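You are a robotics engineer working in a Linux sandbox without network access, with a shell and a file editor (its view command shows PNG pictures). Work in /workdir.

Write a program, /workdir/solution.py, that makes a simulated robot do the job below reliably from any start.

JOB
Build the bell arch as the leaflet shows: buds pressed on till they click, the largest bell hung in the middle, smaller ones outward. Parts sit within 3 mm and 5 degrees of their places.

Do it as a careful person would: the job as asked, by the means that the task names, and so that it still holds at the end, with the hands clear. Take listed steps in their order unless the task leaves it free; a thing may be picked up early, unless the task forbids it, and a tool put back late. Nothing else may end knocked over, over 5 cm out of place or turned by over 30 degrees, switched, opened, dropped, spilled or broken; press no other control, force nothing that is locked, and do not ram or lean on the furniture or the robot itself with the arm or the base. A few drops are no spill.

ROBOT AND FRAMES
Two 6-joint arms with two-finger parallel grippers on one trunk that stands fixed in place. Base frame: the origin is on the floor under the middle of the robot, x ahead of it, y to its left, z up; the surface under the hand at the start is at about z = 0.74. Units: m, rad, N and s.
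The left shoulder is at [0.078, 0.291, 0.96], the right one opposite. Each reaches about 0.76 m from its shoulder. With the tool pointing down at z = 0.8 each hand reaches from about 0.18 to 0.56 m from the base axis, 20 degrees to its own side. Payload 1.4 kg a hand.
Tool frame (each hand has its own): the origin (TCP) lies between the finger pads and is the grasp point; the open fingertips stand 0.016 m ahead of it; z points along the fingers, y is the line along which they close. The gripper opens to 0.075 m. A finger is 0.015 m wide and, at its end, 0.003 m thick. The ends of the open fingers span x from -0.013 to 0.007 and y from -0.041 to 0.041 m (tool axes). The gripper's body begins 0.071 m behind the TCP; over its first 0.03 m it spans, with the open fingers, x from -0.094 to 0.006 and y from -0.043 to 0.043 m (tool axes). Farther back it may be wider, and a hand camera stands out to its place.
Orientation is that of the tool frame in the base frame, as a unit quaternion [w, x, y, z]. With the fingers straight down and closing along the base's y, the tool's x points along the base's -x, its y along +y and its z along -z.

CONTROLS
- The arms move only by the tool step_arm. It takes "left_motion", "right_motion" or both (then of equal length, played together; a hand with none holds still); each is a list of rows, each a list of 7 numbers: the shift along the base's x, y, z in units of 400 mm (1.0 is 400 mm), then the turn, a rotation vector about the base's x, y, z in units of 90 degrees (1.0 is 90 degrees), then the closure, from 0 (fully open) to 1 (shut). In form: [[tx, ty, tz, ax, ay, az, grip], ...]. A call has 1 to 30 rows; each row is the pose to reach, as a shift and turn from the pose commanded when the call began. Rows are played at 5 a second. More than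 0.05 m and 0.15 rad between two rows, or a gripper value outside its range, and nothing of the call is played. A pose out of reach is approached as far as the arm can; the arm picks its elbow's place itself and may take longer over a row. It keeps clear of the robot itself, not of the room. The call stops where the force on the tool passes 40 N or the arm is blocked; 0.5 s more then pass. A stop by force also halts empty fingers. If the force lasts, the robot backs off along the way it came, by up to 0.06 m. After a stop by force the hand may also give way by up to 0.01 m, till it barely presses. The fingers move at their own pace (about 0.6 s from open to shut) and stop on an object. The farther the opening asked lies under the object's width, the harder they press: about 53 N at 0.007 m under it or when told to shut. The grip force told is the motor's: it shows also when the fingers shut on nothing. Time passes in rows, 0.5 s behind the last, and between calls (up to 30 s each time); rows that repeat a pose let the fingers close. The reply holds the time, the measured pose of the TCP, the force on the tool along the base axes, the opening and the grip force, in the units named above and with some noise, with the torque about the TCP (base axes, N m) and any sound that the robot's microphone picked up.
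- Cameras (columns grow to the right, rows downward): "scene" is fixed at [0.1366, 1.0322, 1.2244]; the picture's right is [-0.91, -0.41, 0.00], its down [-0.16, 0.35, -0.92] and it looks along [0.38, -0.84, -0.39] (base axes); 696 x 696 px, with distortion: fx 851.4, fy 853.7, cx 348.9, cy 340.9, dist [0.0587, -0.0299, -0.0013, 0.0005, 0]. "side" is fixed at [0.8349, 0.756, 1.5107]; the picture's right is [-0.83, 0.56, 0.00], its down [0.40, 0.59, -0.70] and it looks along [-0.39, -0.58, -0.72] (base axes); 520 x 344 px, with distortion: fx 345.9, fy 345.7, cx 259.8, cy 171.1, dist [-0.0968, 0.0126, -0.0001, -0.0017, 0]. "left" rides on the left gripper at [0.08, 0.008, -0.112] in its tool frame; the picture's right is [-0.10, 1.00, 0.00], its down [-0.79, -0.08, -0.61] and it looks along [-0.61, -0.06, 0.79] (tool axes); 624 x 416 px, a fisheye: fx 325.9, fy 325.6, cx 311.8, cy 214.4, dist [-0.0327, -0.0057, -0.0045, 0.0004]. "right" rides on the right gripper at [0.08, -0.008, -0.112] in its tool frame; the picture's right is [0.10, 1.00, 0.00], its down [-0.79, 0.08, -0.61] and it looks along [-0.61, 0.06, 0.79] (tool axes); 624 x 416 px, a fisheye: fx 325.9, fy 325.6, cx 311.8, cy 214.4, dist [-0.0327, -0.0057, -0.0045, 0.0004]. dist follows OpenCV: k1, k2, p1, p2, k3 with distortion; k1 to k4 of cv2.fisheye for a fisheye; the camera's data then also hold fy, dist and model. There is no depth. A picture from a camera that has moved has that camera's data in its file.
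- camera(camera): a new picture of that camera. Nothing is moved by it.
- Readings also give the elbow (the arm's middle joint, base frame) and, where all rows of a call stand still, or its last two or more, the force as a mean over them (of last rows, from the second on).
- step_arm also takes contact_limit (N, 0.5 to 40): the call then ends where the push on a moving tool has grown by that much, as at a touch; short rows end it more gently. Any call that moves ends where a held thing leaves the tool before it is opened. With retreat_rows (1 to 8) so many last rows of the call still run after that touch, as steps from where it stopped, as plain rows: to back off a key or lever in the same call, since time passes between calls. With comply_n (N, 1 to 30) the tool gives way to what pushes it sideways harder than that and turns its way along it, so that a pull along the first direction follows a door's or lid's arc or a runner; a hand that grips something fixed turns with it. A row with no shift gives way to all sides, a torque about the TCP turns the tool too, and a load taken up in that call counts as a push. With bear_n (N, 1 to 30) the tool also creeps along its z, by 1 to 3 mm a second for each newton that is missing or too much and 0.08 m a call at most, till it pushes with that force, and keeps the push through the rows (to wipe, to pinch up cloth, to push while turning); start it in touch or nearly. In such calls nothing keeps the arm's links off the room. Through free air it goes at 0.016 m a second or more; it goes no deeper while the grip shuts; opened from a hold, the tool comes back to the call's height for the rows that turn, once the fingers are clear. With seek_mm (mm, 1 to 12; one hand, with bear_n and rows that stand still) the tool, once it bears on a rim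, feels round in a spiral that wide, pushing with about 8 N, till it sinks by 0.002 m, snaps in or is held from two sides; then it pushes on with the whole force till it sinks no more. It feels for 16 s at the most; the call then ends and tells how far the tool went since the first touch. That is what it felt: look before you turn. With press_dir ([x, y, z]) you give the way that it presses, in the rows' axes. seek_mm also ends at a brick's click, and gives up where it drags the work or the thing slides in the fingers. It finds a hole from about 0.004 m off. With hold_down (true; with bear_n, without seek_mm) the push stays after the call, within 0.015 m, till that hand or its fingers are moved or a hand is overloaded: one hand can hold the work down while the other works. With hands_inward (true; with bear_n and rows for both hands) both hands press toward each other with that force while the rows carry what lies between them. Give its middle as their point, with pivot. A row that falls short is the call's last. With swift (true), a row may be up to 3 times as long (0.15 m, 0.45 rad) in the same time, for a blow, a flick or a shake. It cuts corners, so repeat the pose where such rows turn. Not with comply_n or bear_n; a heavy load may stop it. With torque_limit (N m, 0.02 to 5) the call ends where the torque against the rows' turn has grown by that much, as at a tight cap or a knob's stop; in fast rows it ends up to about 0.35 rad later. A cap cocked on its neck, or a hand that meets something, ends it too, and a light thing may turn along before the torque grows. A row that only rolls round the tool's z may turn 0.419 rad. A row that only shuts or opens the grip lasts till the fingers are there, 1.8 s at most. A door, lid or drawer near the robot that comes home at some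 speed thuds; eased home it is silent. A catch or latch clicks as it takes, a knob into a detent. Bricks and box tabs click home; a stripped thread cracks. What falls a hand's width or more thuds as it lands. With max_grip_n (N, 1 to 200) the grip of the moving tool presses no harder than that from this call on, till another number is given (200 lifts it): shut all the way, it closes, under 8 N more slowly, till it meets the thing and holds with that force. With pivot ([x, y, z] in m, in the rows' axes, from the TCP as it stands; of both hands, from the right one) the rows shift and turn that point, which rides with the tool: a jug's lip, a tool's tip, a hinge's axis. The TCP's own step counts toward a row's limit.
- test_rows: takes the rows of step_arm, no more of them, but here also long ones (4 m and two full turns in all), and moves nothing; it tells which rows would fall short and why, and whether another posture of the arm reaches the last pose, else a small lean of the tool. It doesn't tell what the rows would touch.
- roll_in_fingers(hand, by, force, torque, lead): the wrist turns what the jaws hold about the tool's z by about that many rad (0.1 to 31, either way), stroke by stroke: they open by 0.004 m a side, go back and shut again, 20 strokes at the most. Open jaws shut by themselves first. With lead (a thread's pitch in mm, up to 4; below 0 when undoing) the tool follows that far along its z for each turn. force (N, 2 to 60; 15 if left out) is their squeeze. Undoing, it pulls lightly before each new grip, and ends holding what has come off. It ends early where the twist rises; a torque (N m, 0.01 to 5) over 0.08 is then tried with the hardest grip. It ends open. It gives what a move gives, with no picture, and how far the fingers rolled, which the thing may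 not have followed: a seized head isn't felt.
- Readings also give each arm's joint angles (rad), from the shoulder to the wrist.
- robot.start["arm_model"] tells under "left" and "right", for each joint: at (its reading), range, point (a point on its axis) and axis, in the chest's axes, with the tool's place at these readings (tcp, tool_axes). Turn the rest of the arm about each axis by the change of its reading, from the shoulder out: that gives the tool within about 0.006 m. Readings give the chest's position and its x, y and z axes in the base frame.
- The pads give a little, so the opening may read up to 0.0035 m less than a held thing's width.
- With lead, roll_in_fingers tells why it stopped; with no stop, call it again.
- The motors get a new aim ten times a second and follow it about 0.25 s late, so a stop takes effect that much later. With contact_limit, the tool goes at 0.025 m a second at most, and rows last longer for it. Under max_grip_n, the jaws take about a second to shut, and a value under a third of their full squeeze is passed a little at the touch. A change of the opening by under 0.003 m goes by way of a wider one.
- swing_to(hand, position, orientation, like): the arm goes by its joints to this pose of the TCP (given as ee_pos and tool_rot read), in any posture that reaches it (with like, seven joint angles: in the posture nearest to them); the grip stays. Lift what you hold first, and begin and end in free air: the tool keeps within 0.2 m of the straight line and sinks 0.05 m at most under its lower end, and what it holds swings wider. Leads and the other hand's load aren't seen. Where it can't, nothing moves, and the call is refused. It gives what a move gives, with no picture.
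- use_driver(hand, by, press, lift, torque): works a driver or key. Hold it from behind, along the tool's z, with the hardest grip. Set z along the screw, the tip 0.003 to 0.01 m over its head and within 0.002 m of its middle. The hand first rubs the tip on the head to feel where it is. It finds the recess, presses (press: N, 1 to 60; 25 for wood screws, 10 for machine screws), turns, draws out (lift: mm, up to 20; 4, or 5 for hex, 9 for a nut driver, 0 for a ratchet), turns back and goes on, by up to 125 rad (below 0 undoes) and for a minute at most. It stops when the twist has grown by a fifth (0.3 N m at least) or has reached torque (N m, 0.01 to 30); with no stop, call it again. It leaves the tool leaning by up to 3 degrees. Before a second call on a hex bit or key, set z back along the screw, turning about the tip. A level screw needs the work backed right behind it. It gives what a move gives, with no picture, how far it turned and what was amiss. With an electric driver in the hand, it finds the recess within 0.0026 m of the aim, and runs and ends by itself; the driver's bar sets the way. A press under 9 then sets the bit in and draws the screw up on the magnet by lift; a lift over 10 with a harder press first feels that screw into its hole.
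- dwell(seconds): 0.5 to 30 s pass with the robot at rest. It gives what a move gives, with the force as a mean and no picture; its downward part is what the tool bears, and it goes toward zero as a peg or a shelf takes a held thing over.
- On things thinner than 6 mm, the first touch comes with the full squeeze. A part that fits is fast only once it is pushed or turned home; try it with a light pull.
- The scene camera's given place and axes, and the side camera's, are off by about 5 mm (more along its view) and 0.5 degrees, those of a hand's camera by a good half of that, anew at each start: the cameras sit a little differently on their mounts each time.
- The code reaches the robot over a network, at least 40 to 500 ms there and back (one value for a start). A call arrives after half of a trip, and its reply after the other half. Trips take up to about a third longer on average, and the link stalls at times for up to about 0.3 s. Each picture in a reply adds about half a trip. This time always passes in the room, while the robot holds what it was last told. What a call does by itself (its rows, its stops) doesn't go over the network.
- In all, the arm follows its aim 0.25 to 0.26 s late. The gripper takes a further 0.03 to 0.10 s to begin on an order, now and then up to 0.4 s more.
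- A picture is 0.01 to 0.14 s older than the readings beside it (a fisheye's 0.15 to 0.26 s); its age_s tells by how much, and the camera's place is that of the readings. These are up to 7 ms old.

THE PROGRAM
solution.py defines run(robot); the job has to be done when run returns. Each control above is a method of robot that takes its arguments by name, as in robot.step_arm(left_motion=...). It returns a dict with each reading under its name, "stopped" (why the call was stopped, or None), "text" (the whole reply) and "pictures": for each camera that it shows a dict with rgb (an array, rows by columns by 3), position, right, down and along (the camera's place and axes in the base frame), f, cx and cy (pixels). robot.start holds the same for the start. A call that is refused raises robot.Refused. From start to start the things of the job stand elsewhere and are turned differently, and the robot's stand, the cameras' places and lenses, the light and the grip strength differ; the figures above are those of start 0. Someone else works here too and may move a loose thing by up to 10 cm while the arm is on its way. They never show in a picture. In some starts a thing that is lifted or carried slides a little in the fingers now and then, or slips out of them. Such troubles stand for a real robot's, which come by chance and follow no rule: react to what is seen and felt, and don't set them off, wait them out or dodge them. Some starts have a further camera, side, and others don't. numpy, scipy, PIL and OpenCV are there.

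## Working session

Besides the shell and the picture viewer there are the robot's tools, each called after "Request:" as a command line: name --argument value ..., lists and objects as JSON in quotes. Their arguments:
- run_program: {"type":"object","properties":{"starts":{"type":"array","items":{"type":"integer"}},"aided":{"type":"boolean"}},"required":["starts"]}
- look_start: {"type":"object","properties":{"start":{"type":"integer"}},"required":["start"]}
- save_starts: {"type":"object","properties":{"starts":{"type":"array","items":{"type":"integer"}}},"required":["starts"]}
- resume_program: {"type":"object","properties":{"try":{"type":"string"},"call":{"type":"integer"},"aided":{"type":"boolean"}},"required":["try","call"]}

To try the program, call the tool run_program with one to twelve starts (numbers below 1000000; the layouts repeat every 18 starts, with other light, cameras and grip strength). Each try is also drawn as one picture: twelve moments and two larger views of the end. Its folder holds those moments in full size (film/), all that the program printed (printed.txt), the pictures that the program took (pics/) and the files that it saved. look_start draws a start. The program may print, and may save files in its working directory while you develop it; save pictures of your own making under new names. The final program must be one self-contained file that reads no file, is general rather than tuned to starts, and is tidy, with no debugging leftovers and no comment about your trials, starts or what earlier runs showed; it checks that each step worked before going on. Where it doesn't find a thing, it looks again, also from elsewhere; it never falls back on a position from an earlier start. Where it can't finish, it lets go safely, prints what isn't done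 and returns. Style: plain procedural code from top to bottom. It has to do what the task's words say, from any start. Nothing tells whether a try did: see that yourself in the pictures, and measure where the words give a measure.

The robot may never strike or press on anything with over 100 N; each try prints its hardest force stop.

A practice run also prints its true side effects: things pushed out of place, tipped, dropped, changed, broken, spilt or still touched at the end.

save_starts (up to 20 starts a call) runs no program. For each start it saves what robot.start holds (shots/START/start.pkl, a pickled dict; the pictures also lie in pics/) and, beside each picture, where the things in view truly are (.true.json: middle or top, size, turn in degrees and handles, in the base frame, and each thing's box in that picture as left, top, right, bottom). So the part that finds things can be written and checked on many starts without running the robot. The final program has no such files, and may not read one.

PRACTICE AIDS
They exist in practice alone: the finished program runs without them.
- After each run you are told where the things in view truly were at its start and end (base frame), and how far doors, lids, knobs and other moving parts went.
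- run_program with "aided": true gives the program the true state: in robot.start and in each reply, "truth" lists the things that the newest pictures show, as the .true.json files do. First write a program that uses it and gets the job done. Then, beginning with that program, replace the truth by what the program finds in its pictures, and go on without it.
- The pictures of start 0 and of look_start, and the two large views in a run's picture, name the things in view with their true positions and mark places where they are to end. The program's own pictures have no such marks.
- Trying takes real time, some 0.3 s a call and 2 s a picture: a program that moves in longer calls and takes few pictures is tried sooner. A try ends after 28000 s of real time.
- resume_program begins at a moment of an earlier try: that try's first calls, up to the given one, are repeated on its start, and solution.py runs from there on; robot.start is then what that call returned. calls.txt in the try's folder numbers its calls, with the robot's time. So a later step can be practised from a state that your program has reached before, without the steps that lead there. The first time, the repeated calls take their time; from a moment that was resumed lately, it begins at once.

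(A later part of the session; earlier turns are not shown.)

View /workdir/tmp/a.png

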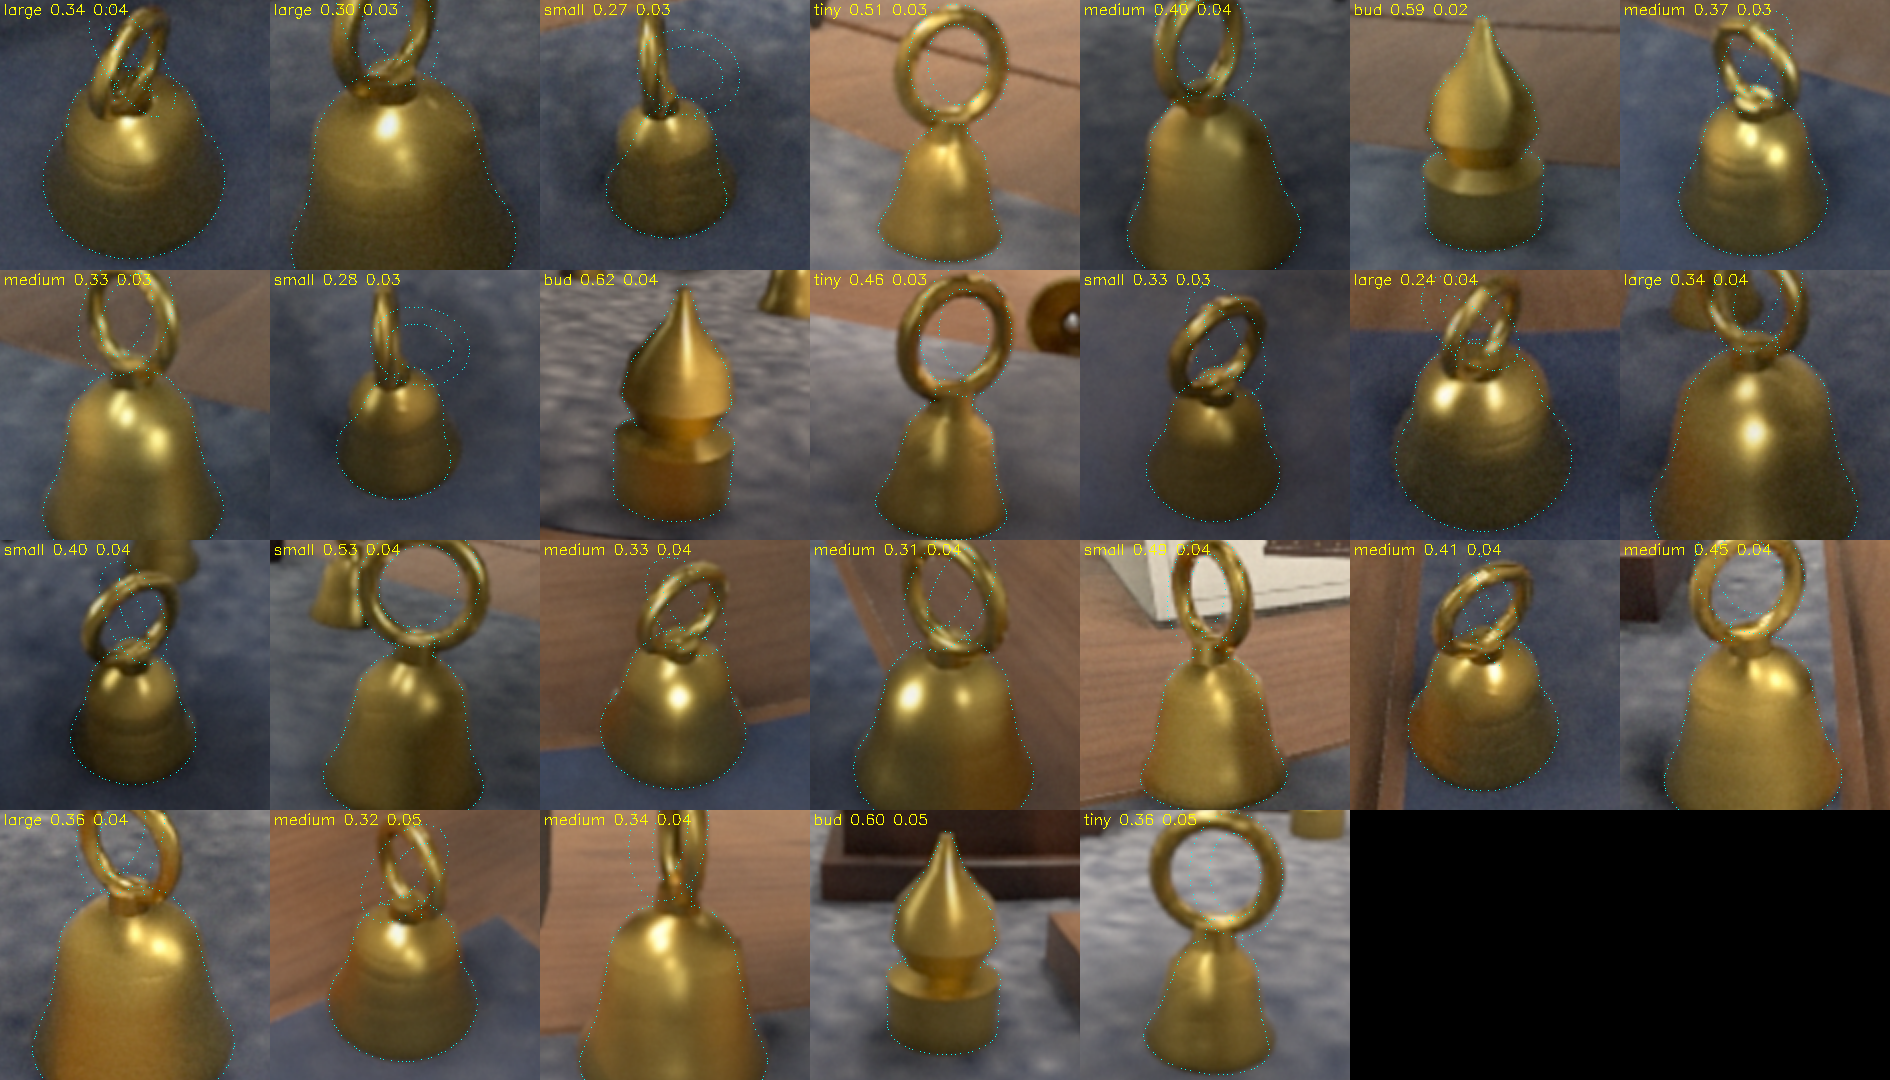

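```bash
cd /workdir; ls -la . src dev runs tmp | head -120
```

```text
.:
total 60
drwxr-xr-x 10 agent agent  4096 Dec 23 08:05 .
drwxr-xr-x 22 root  root   4096 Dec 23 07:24 ..
drwx------  3 agent agent  4096 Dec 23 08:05 .config
drwxr-xr-x  3 agent agent  4096 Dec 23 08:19 dev
drwxr-xr-x  2 agent agent  4096 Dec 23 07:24 pics
drwxr-xr-x 11 agent agent  4096 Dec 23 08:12 runs
drwxr-xr-x 20 agent agent  4096 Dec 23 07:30 shots
-rw-r--r--  1 agent agent 14951 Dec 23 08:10 solution.py
drwxr-xr-x  2 agent agent  4096 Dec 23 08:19 src
drwxr-xr-x  3 agent agent  4096 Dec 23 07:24 start0
drwxr-xr-x  2 agent agent  4096 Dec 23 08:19 tmp

dev:
total 76
drwxr-xr-x  3 agent agent 4096 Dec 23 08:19 .
drwxr-xr-x 10 agent agent 4096 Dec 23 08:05 ..
drwxr-xr-x  2 agent agent 4096 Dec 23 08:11 __pycache__
-rw-r--r--  1 agent agent  732 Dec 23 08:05 an.py
-rw-r--r--  1 agent agent 3451 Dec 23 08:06 an2.py
-rw-r--r--  1 agent agent 4465 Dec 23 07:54 ba.py
-rw-r--r--  1 agent agent 1235 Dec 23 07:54 cam.py
-rw-r--r--  1 agent agent  805 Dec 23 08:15 closeups.py
-rw-r--r--  1 agent agent 1421 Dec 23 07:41 col.py
-rw-r--r--  1 agent agent 3479 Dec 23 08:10 exp_close.py
-rw-r--r--  1 agent agent 1141 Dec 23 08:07 grip.py
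-rw-r--r--  1 agent agent  988 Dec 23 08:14 hyst.py
-rw-r--r--  1 agent agent 1809 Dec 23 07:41 kin.py
-rw-r--r--  1 agent agent 1219 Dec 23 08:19 lib.py
-rw-r--r--  1 agent agent 1576 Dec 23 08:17 ortho.py
-rw-r--r--  1 agent agent  757 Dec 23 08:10 proxy.py
-rw-r--r--  1 agent agent  986 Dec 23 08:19 t1.py
-rw-r--r--  1 agent agent  820 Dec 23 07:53 util.py

runs:
total 44
drwxr-xr-x 11 agent agent 4096 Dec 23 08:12 .
drwxr-xr-x 10 agent agent 4096 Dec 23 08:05 ..
drwxr-xr-x  4 agent agent 4096 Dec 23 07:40 002_start9
drwxr-xr-x  4 agent agent 4096 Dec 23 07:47 003_start10
drwxr-xr-x  4 agent agent 4096 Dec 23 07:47 003_start15
drwxr-xr-x  4 agent agent 4096 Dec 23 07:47 003_start9
drwxr-xr-x  4 agent agent 4096 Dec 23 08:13 004_start1
drwxr-xr-x  4 agent agent 4096 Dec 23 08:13 004_start15
drwxr-xr-x  4 agent agent 4096 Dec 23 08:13 004_start17
drwxr-xr-x  4 agent agent 4096 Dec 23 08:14 004_start5
drwxr-xr-x  4 agent agent 4096 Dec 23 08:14 004_start9

src:
total 48
drwxr-xr-x  2 agent agent  4096 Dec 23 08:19 .
drwxr-xr-x 10 agent agent  4096 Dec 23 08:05 ..
-rw-r--r--  1 agent agent  4945 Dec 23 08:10 10_geometry.py
-rw-r--r--  1 agent agent  1311 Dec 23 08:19 15_sizes.py
-rw-r--r--  1 agent agent  8089 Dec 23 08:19 20_shapes.py
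-rw-r--r--  1 agent agent  6527 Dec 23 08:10 30_paths.py
-rw-r--r--  1 agent agent 11182 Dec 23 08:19 40_fit.py

tmp:
total 51488
drwxr-xr-x  2 agent agent     4096 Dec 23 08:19 .
drwxr-xr-x 10 agent agent     4096 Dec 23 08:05 ..
-rw-r--r--  1 agent agent  2103904 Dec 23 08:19 a.png
-rw-r--r--  1 agent agent  1109357 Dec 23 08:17 b.png
-rw-r--r--  1 agent agent   652065 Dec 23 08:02 ba_003_start10.pkl
-rw-r--r--  1 agent agent   576969 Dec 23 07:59 ba_003_start9.pkl
-rw-r--r--  1 agent agent 35855828 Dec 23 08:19 close.pkl
-rw-r--r--  1 agent agent    17522 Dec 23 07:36 layouts.txt
-rw-r--r--  1 agent agent  2066506 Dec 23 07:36 leaf.png
-rw-r--r--  1 agent agent     1036 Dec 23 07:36 sheet.py
-rw-r--r--  1 agent agent  3483446 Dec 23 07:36 sheet0.png
-rw-r--r--  1 agent agent  3317578 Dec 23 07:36 sheet1.png
-rw-r--r--  1 agent agent  3512418 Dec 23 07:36 sheet2.png
```

```bash
cd /workdir; cat src/10_geometry.py src/15_sizes.py src/20_shapes.py
```

```text
import cv2
import numpy as np
from scipy.spatial.transform import Rotation

HANDS = ("left", "right")
SIDE = {"left": 1.0, "right": -1.0}
UP = np.array([0.0, 0.0, 1.0])
MM = 0.001
DEG = np.pi / 180


# ---------------------------------------------------------------- frames

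def turn(axis, angle):
    """Rotation matrices about the x, y or z axis (0, 1, 2) for an array of angles."""
    angle = np.asarray(angle, float)
    i, j = (axis + 1) % 3, (axis + 2) % 3
    R = np.zeros(angle.shape + (3, 3))
    R[..., axis, axis] = 1
    R[..., i, i] = R[..., j, j] = np.cos(angle)
    R[..., j, i] = np.sin(angle)
    R[..., i, j] = -np.sin(angle)
    return R


def frame(R=np.eye(3), p=(0.0, 0.0, 0.0)):
    R, p = np.asarray(R, float), np.asarray(p, float)
    T = np.zeros(np.broadcast_shapes(R.shape[:-2], p.shape[:-1]) + (4, 4))
    T[..., :3, :3], T[..., :3, 3], T[..., 3, 3] = R, p, 1
    return T


def inverse(T):
    return np.linalg.inv(T)


def apply(T, points):
    return np.asarray(points, float) @ T[:3, :3].T + T[:3, 3]


def shifted(T, by):
    T = T.copy()
    T[..., :3, 3] += by
    return T


def unit(v):
    v = np.asarray(v, float)
    return v / (np.linalg.norm(v, axis=-1, keepdims=True) + 1e-12)


def rotation(vector):
    return Rotation.from_rotvec(vector).as_matrix()


def rotvec(R):
    return Rotation.from_matrix(R).as_rotvec()


def wrap(angle, period=2 * np.pi):
    return (angle + period / 2) % period - period / 2


def yaw_of(T):
    return np.arctan2(T[1, 0], T[0, 0])


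def flat_frame(x, y, z, yaw):
    return frame(turn(2, yaw), (x, y, z))


def blend(A, B, share):
    """Poses between A and B, for an array of shares."""
    share = np.asarray(share, float)[:, None]
    R = rotation(share * rotvec(B[:3, :3] @ A[:3, :3].T)) @ A[:3, :3]
    return frame(R, A[:3, 3] + share * (B[:3, 3] - A[:3, 3]))


# ---------------------------------------------------------------- kinematics

TOOL_DOWN = np.diag([-1.0, 1.0, -1.0])
WRIST_TO_TCP = np.array([0.044, 0.0, 0.1663])
JOINT_LOW = np.array([-2.2, -1.53, 0.3, -1.53, -1.53, -2.05])
JOINT_HIGH = np.array([2.2, 2.05, 3.0, 1.53, 1.53, 2.05])


def arm_base(hand):
    return np.array([0.06, 0.3 * SIDE[hand], 0.96])


def links(hand, q):
    """Shoulder, elbow, fourth joint and wrist, the axes of the fourth link, and the tool's pose."""
    q = np.asarray(q, float)
    A = turn(2, q[..., 0])
    shoulder = arm_base(hand) + A @ [0.02, 0, 0]
    elbow = shoulder + A @ turn(1, q[..., 1]) @ [0, 0, 0.264]
    fourth = elbow + A @ turn(1, q[..., 1] + q[..., 2] - np.pi / 2) @ [0.245, 0, 0.06]
    B = A @ turn(1, q[..., 1] + q[..., 2] + q[..., 3] - np.pi)
    wrist = fourth + B @ [0, 0, -0.074]
    R = B @ turn(0, q[..., 4]) @ turn(2, q[..., 5]) @ TOOL_DOWN
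    return shoulder, elbow, fourth, wrist, B, frame(R, wrist + R @ WRIST_TO_TCP)


def tool_pose(hand, q):
    return links(hand, q)[-1]


def solve_joints(hand, T):
    """Joint angles for an array of tool poses; NaN where the arm is too short."""
    R = T[..., :3, :3]
    w = T[..., :3, 3] - R @ WRIST_TO_TCP - arm_base(hand)
    heading = np.arctan2(w[..., 1], w[..., 0])
    M = turn(2, -heading) @ R @ TOOL_DOWN
    pitch = np.arctan2(M[..., 0, 2], M[..., 2, 2])
    out = np.hypot(w[..., 0], w[..., 1]) - 0.02 + 0.074 * np.sin(pitch)
    up = w[..., 2] + 0.074 * np.cos(pitch)
    upper, fore = 0.264, np.hypot(0.245, 0.06)
    cosine = (out ** 2 + up ** 2 - upper ** 2 - fore ** 2) / (2 * upper * fore)
    bend = np.arccos(np.where(np.abs(cosine) <= 1, cosine, np.nan))
    lean = np.arctan2(out, up) - np.arctan2(fore * np.sin(bend), upper + fore * np.cos(bend))
    elbow = bend + np.arctan2(0.06, 0.245)
    return np.stack([heading, lean, elbow, pitch + np.pi - lean - elbow,
                     np.arcsin(np.clip(-M[..., 1, 2], -1, 1)), np.arctan2(M[..., 1, 0], M[..., 1, 1])], -1)


def joint_room(q):
    """How far the tightest joint is from its end; negative where the pose is out of reach."""
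    return np.nan_to_num(np.minimum(q - JOINT_LOW, JOINT_HIGH - q).min(-1), nan=-1.0)


def tool_axes(yaw, tilt, roll=0.0):
    """Tool axes: heading yaw, fingers tilted forward from straight down, then rolled about themselves."""
    return turn(2, yaw) @ turn(1, -np.asarray(tilt, float)) @ turn(2, roll) @ TOOL_DOWN


def gravity_torques(hand, q):
    """Rough torques of the arm's own weight about its joints."""
    shoulder, elbow, fourth, wrist, B, T = links(hand, q)
    side = turn(2, q[0])[:, 1]
    joints = [(shoulder, side), (elbow, side), (fourth, side), (wrist, B[:, 0])]
    masses = [(1.2, (shoulder + elbow) / 2), (1.0, (elbow + fourth) / 2), (0.45, (fourth + wrist) / 2),
              (1.1, wrist + 0.06 * T[:3, 2])]
    torques = np.zeros(6)
    for j, (point, axis) in enumerate(joints):
        moment = sum(mass * (centre - point) for mass, centre in masses[j:])
        torques[j + 1] = 9.81 * (moment[0] * axis[1] - moment[1] * axis[0])
    return torques


# ---------------------------------------------------------------- sizes of the kit (in mm)

BELLS = {"large": (21.5, 61), "medium": (18, 55.3), "small": (15, 50), "tiny": (12, 45)}
BELL_SKIRT = [(1, 0), (0.93, 0.1), (0.8, 0.28), (0.68, 0.55), (0.6, 0.78), (0.45, 0.92)]
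BELL_HEAD, BELL_NECK, RING_RADIUS, RING_WIRE = 24.0, 3.3, 9.2, 1.8
BUD_PROFILE = [(0, 0), (11, 0), (11, 11.5), (7, 14.5), (9.8, 20), (8.5, 26), (3.5, 34), (0.6, 41), (0, 41)]
POST_PROFILE = [(0, 0), (6, 0), (7, 1.5), (7, 20), (14.6, 20), (14.6, 29), (10, 34), (12.3, 44), (13, 57), (11.3, 85), (9, 121),
                (12.5, 126), (8.5, 131), (14, 141), (14, 146), (5, 146), (5, 178), (4, 179), (0, 179)]
POST_BAND = (21.0, 28.0)
PLINTH_STEP, PLINTH_TOP, SOCKET_X, SOCKET_RADIUS, SPAN = 12.0, (88.0, 378.0), 20.0, 8.0, 165.0
BAR, BORE_RADIUS, CREST_X = (22.0, 22.0), 6.0, (-4.0, 4.0)
CREST = [(0, 64), (12, 58), (30, 51), (45, 45), (62, 45), (80, 41), (95, 35), (112, 35), (126, 31), (132, 26)]
HOOK, HOOK_PITCH, HOOK_WIRE = [(-11, 11), (-31, 11), (-39, 6), (-48.5, 13)], 42.0, 1.6
FELT_HALF, CUP = (155.0, 425.0), (110.0, 265.0, 44.0, 13.0, 8.5)
FINGER_OUTER = [(6, 0, 15.5), (6, 2, 15), (6.5, 8, -8), (6.5, 26, -42), (6.5, 26, -56)]
FINGER_INNER = [(6, 0, 15.5), (-3, 0, 15), (-13, 0, 3), (-40, 0, -20), (-65, 0, -38), (-92, 0, -48)]


# ---------------------------------------------------------------- shapes of the parts (in mm)
# A shape lists the edges that a camera can see of it and a grid of the space that it fills.
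# Long things have y along their length and x away from the viewer; turned things have z as their axis.

WOOD, BRASS, FELT, DARK, GREY, CREASE = range(6)
X_AXIS, Y_AXIS = np.eye(3)[:2]


def along(points, step=1.0):
    """Points spaced along a polyline, with its direction at each."""
    points = np.asarray(points, float)
    spots, ways = [], []
    for a, b in zip(points[:-1], points[1:]):
        count = max(int(round(np.linalg.norm(b - a) / step)), 1)
        spots.append(a + (np.arange(count)[:, None] + 0.5) / count * (b - a))
        ways.append(np.tile(unit(b - a), (count, 1)))
    return np.vstack(spots), np.vstack(ways)


def edge(spots, ways, face_a, face_b, stuff, inner=CREASE, outward=None):
    """An edge between two faces. stuff lies inside it where it is an outline, inner where both faces show."""
    outward = np.add(face_a, face_b) if outward is None else outward
    columns = [np.broadcast_to(c, (len(spots), np.shape(c)[-1])) for c in (spots, ways, face_a, face_b, outward, [stuff, inner])]
    return {"edges": np.hstack(columns)}


def circle(radius, count):
    angle = np.arange(count) * 2 * np.pi / count
    out = np.c_[np.cos(angle), np.sin(angle), np.zeros(count)]
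    return radius * out, out, np.cross(UP, out)


def lathe(profile, stuff):
    """A turned body from its (radius, height) corners."""
    profile = np.array(profile, float)
    spots, ways = along(profile, 0.8)
    normals = unit(np.diff(profile, axis=0)[:, ::-1] * [1, -1])
    pieces = [{"cones": np.c_[spots, ways[:, 1], -ways[:, 0], np.full(len(spots), stuff)],
               "fills": [lambda p, grow: (np.hypot(p[..., 0], p[..., 1]) < np.interp(p[..., 2], *profile[1:-1, ::-1].T) + grow)
                         & (np.abs(p[..., 2] - profile[[0, -1], 1].mean()) < np.ptp(profile[:, 1]) / 2 + grow)]}]
    for (radius, height), a, b in zip(profile[1:-1], normals[:-1], normals[1:]):
        if a[0] * b[1] - a[1] * b[0] > 0:
            ring, out, way = circle(radius, int(7 * radius) + 6)
            pieces.append(edge(ring + height * UP, way, a[0] * out + a[1] * UP, b[0] * out + b[1] * UP, stuff,
                               CREASE if a @ b < 0.5 and stuff == WOOD else -1))
    return pieces


def wire(points, radius):
    spots, ways = along(points, 0.8)
    return [{"wires": np.c_[spots, ways, np.full(len(spots), radius)],
             "balls": np.c_[spots, np.full(len(spots), radius)]}]


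def slab(front, back, top, bottom):
    """A wooden slab between two values of x, with a flat underside and an upper outline of (y, z) corners."""
    top = np.array(top, float)
    corners = np.vstack([[top[0, 0], bottom], top, [top[-1, 0], bottom], [top[0, 0], bottom]])
    normals = np.c_[np.zeros(len(corners) - 1), unit(np.diff(corners, axis=0)[:, ::-1] * [-1, 1])]
    pieces = [{"fills": [lambda p, grow: (np.abs(p[..., 0] - (front + back) / 2) < (back - front) / 2 + grow)
                         & (np.abs(p[..., 1] - top[[0, -1], 0].mean()) < np.ptp(top[:, 0]) / 2 + grow)
                         & (p[..., 2] > bottom - 0.6) & (p[..., 2] < np.interp(p[..., 1], *top.T) + grow)]}]
    for k, normal in enumerate(normals):
        for x, face in ((front, -X_AXIS), (back, X_AXIS)):
            pieces.append(edge(*along([(x, *corners[k]), (x, *corners[k + 1])], 1.5), face, normal, WOOD))
        if normal @ normals[k - 1] < 0.3:
            pieces.append(edge(*along([(front, *corners[k]), (back, *corners[k])]), normal, normals[k - 1], WOOD))
    return pieces


def block(x, y, length_x, length_y, bottom, top):
    return slab(x - length_x / 2, x + length_x / 2, [(y - length_y / 2, top), (y + length_y / 2, top)], bottom)


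def hole(centre, radius):
    ring, out, way = circle(radius, 48)
    return [edge(ring + centre, way, UP, UP, DARK, DARK, out)]


def build(pieces, grid=True):
    shape = {}
    for key, width, lengths in (("edges", 17, [0, 1, 2]), ("cones", 5, [0, 1]), ("wires", 7, [0, 1, 2, 6])):
        shape[key] = np.vstack([np.zeros((0, width))] + [piece[key] for piece in pieces if key in piece])
        shape[key][:, lengths] *= MM
    if grid:
        spots = np.vstack([shape["edges"][:, :3], shape["wires"][:, :3]]) / MM
        low, high = np.floor(spots.min(0)) - 4, np.ceil(spots.max(0)) + 4
        cell = 1.0 if np.prod(high - low) < 3e6 else 2.0
        cells = np.stack(np.meshgrid(*[np.arange(a, b + 1, cell, dtype=np.float32) for a, b in zip(low, high)], indexing="ij"), -1)
        filled = np.zeros(cells.shape[:3], np.uint8)
        for level, grow in ((1, 1.5), (2, -0.9 * cell)):
            for piece in pieces:
                for fill in piece.get("fills", []):
                    filled[fill(cells, grow)] = level
                for ball in piece.get("balls", []):
                    near = tuple(slice(max(c - 4, 0), c + 5) for c in np.round((ball[:3] - low) / cell).astype(int))
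                    filled[near][np.linalg.norm(cells[near] - ball[:3], axis=-1) < ball[3] + grow] = level
        shape.update(grid=filled, low=low * MM, high=high * MM, cell=cell * MM)
    return shape


def bell_pieces(radius, height):
    body = height - BELL_HEAD
    skirt = [(radius * r, body * z) for r, z in BELL_SKIRT]
    ring = circle(RING_RADIUS, 36)[0][:, [2, 0, 1]] + (height - RING_RADIUS - RING_WIRE) * UP
    return (lathe([(0, 0)] + skirt + [(BELL_NECK, body), (BELL_NECK, body + 3.5), (0, body + 3.5)], BRASS)
            + wire(np.vstack([ring, ring[:1]]), RING_WIRE))


def post_pieces():
    pieces = lathe(POST_PROFILE, WOOD)
    for height, outward in ((POST_BAND[0], -UP), (POST_BAND[1], UP)):
        ring, out, way = circle(POST_PROFILE[4][0], 80)
        pieces.append(edge(ring + height * UP, way, out, out, BRASS, BRASS, outward))
    return pieces


def plinth_pieces():
    return (block(0, 0, 100, 390, 0, PLINTH_STEP) + block(0, 0, *PLINTH_TOP, PLINTH_STEP, 35)
            + [piece for side in (-1, 1) for piece in hole((SOCKET_X, side * SPAN, 35), SOCKET_RADIUS)])


def lintel_pieces():
    crest = [(-y, z) for y, z in CREST[::-1]] + CREST[1:]
    pieces = block(0, 0, BAR[0], 370, 0, BAR[1]) + slab(*CREST_X, crest, BAR[1])
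    for side in (-1, 1):
        pieces += hole((0, side * SPAN, BAR[1]), BORE_RADIUS)
    for k in range(-3, 4):
        pieces += wire([(x, k * HOOK_PITCH, z) for x, z in HOOK], HOOK_WIRE)
    return pieces


def board_pieces():
    x, y = FELT_HALF
    corners = np.array([(-x, -y, 0), (x, -y, 0), (x, y, 0), (-x, y, 0), (-x, -y, 0)])
    spots, ways = along(corners, 2.0)
    pieces = [edge(spots, ways, UP, UP, FELT, FELT, np.cross(ways, UP))]
    for side in (-1, 1):
        pieces += block(CUP[0], side * CUP[1], CUP[2], CUP[2], 0, CUP[3]) + hole((CUP[0], side * CUP[1], CUP[3]), CUP[4])
    return pieces


def finger_pieces(side):
    """One finger, its inner face at y = 0."""
    pieces = []
    for points, outward in ((FINGER_OUTER, (0.3, 1, 0.6)), (FINGER_INNER, (0, -1, 0.3))):
        spots, ways = along(np.array(points) * [1, side, 1])
        pieces.append(edge(spots, ways, X_AXIS, -X_AXIS, GREY, GREY, np.array(outward) * [1, side, 1]))
    heights, thick = np.array(FINGER_OUTER)[::-1, [2, 1]].T
    depths, back = np.array(FINGER_INNER)[::-1, [2, 0]].T
    pieces.append({"fills": [lambda p, grow: (side * p[..., 1] > -grow) & (side * p[..., 1] < np.interp(p[..., 2], heights, thick) + grow)
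                             & (p[..., 0] < 6.5 + grow) & (p[..., 0] > np.interp(p[..., 2], depths, back) - grow) & (p[..., 2] < 16 + grow)]})
    return pieces


def make_shapes():
    shapes = {kind: build(bell_pieces(*size)) for kind, size in BELLS.items()}
    shapes.update(post=build(post_pieces()), bud=build(lathe(BUD_PROFILE, BRASS)), plinth=build(plinth_pieces()),
                  lintel=build(lintel_pieces()), board=build(board_pieces()),
                  finger_a=build(finger_pieces(1)), finger_b=build(finger_pieces(-1)))
    return shapes
```

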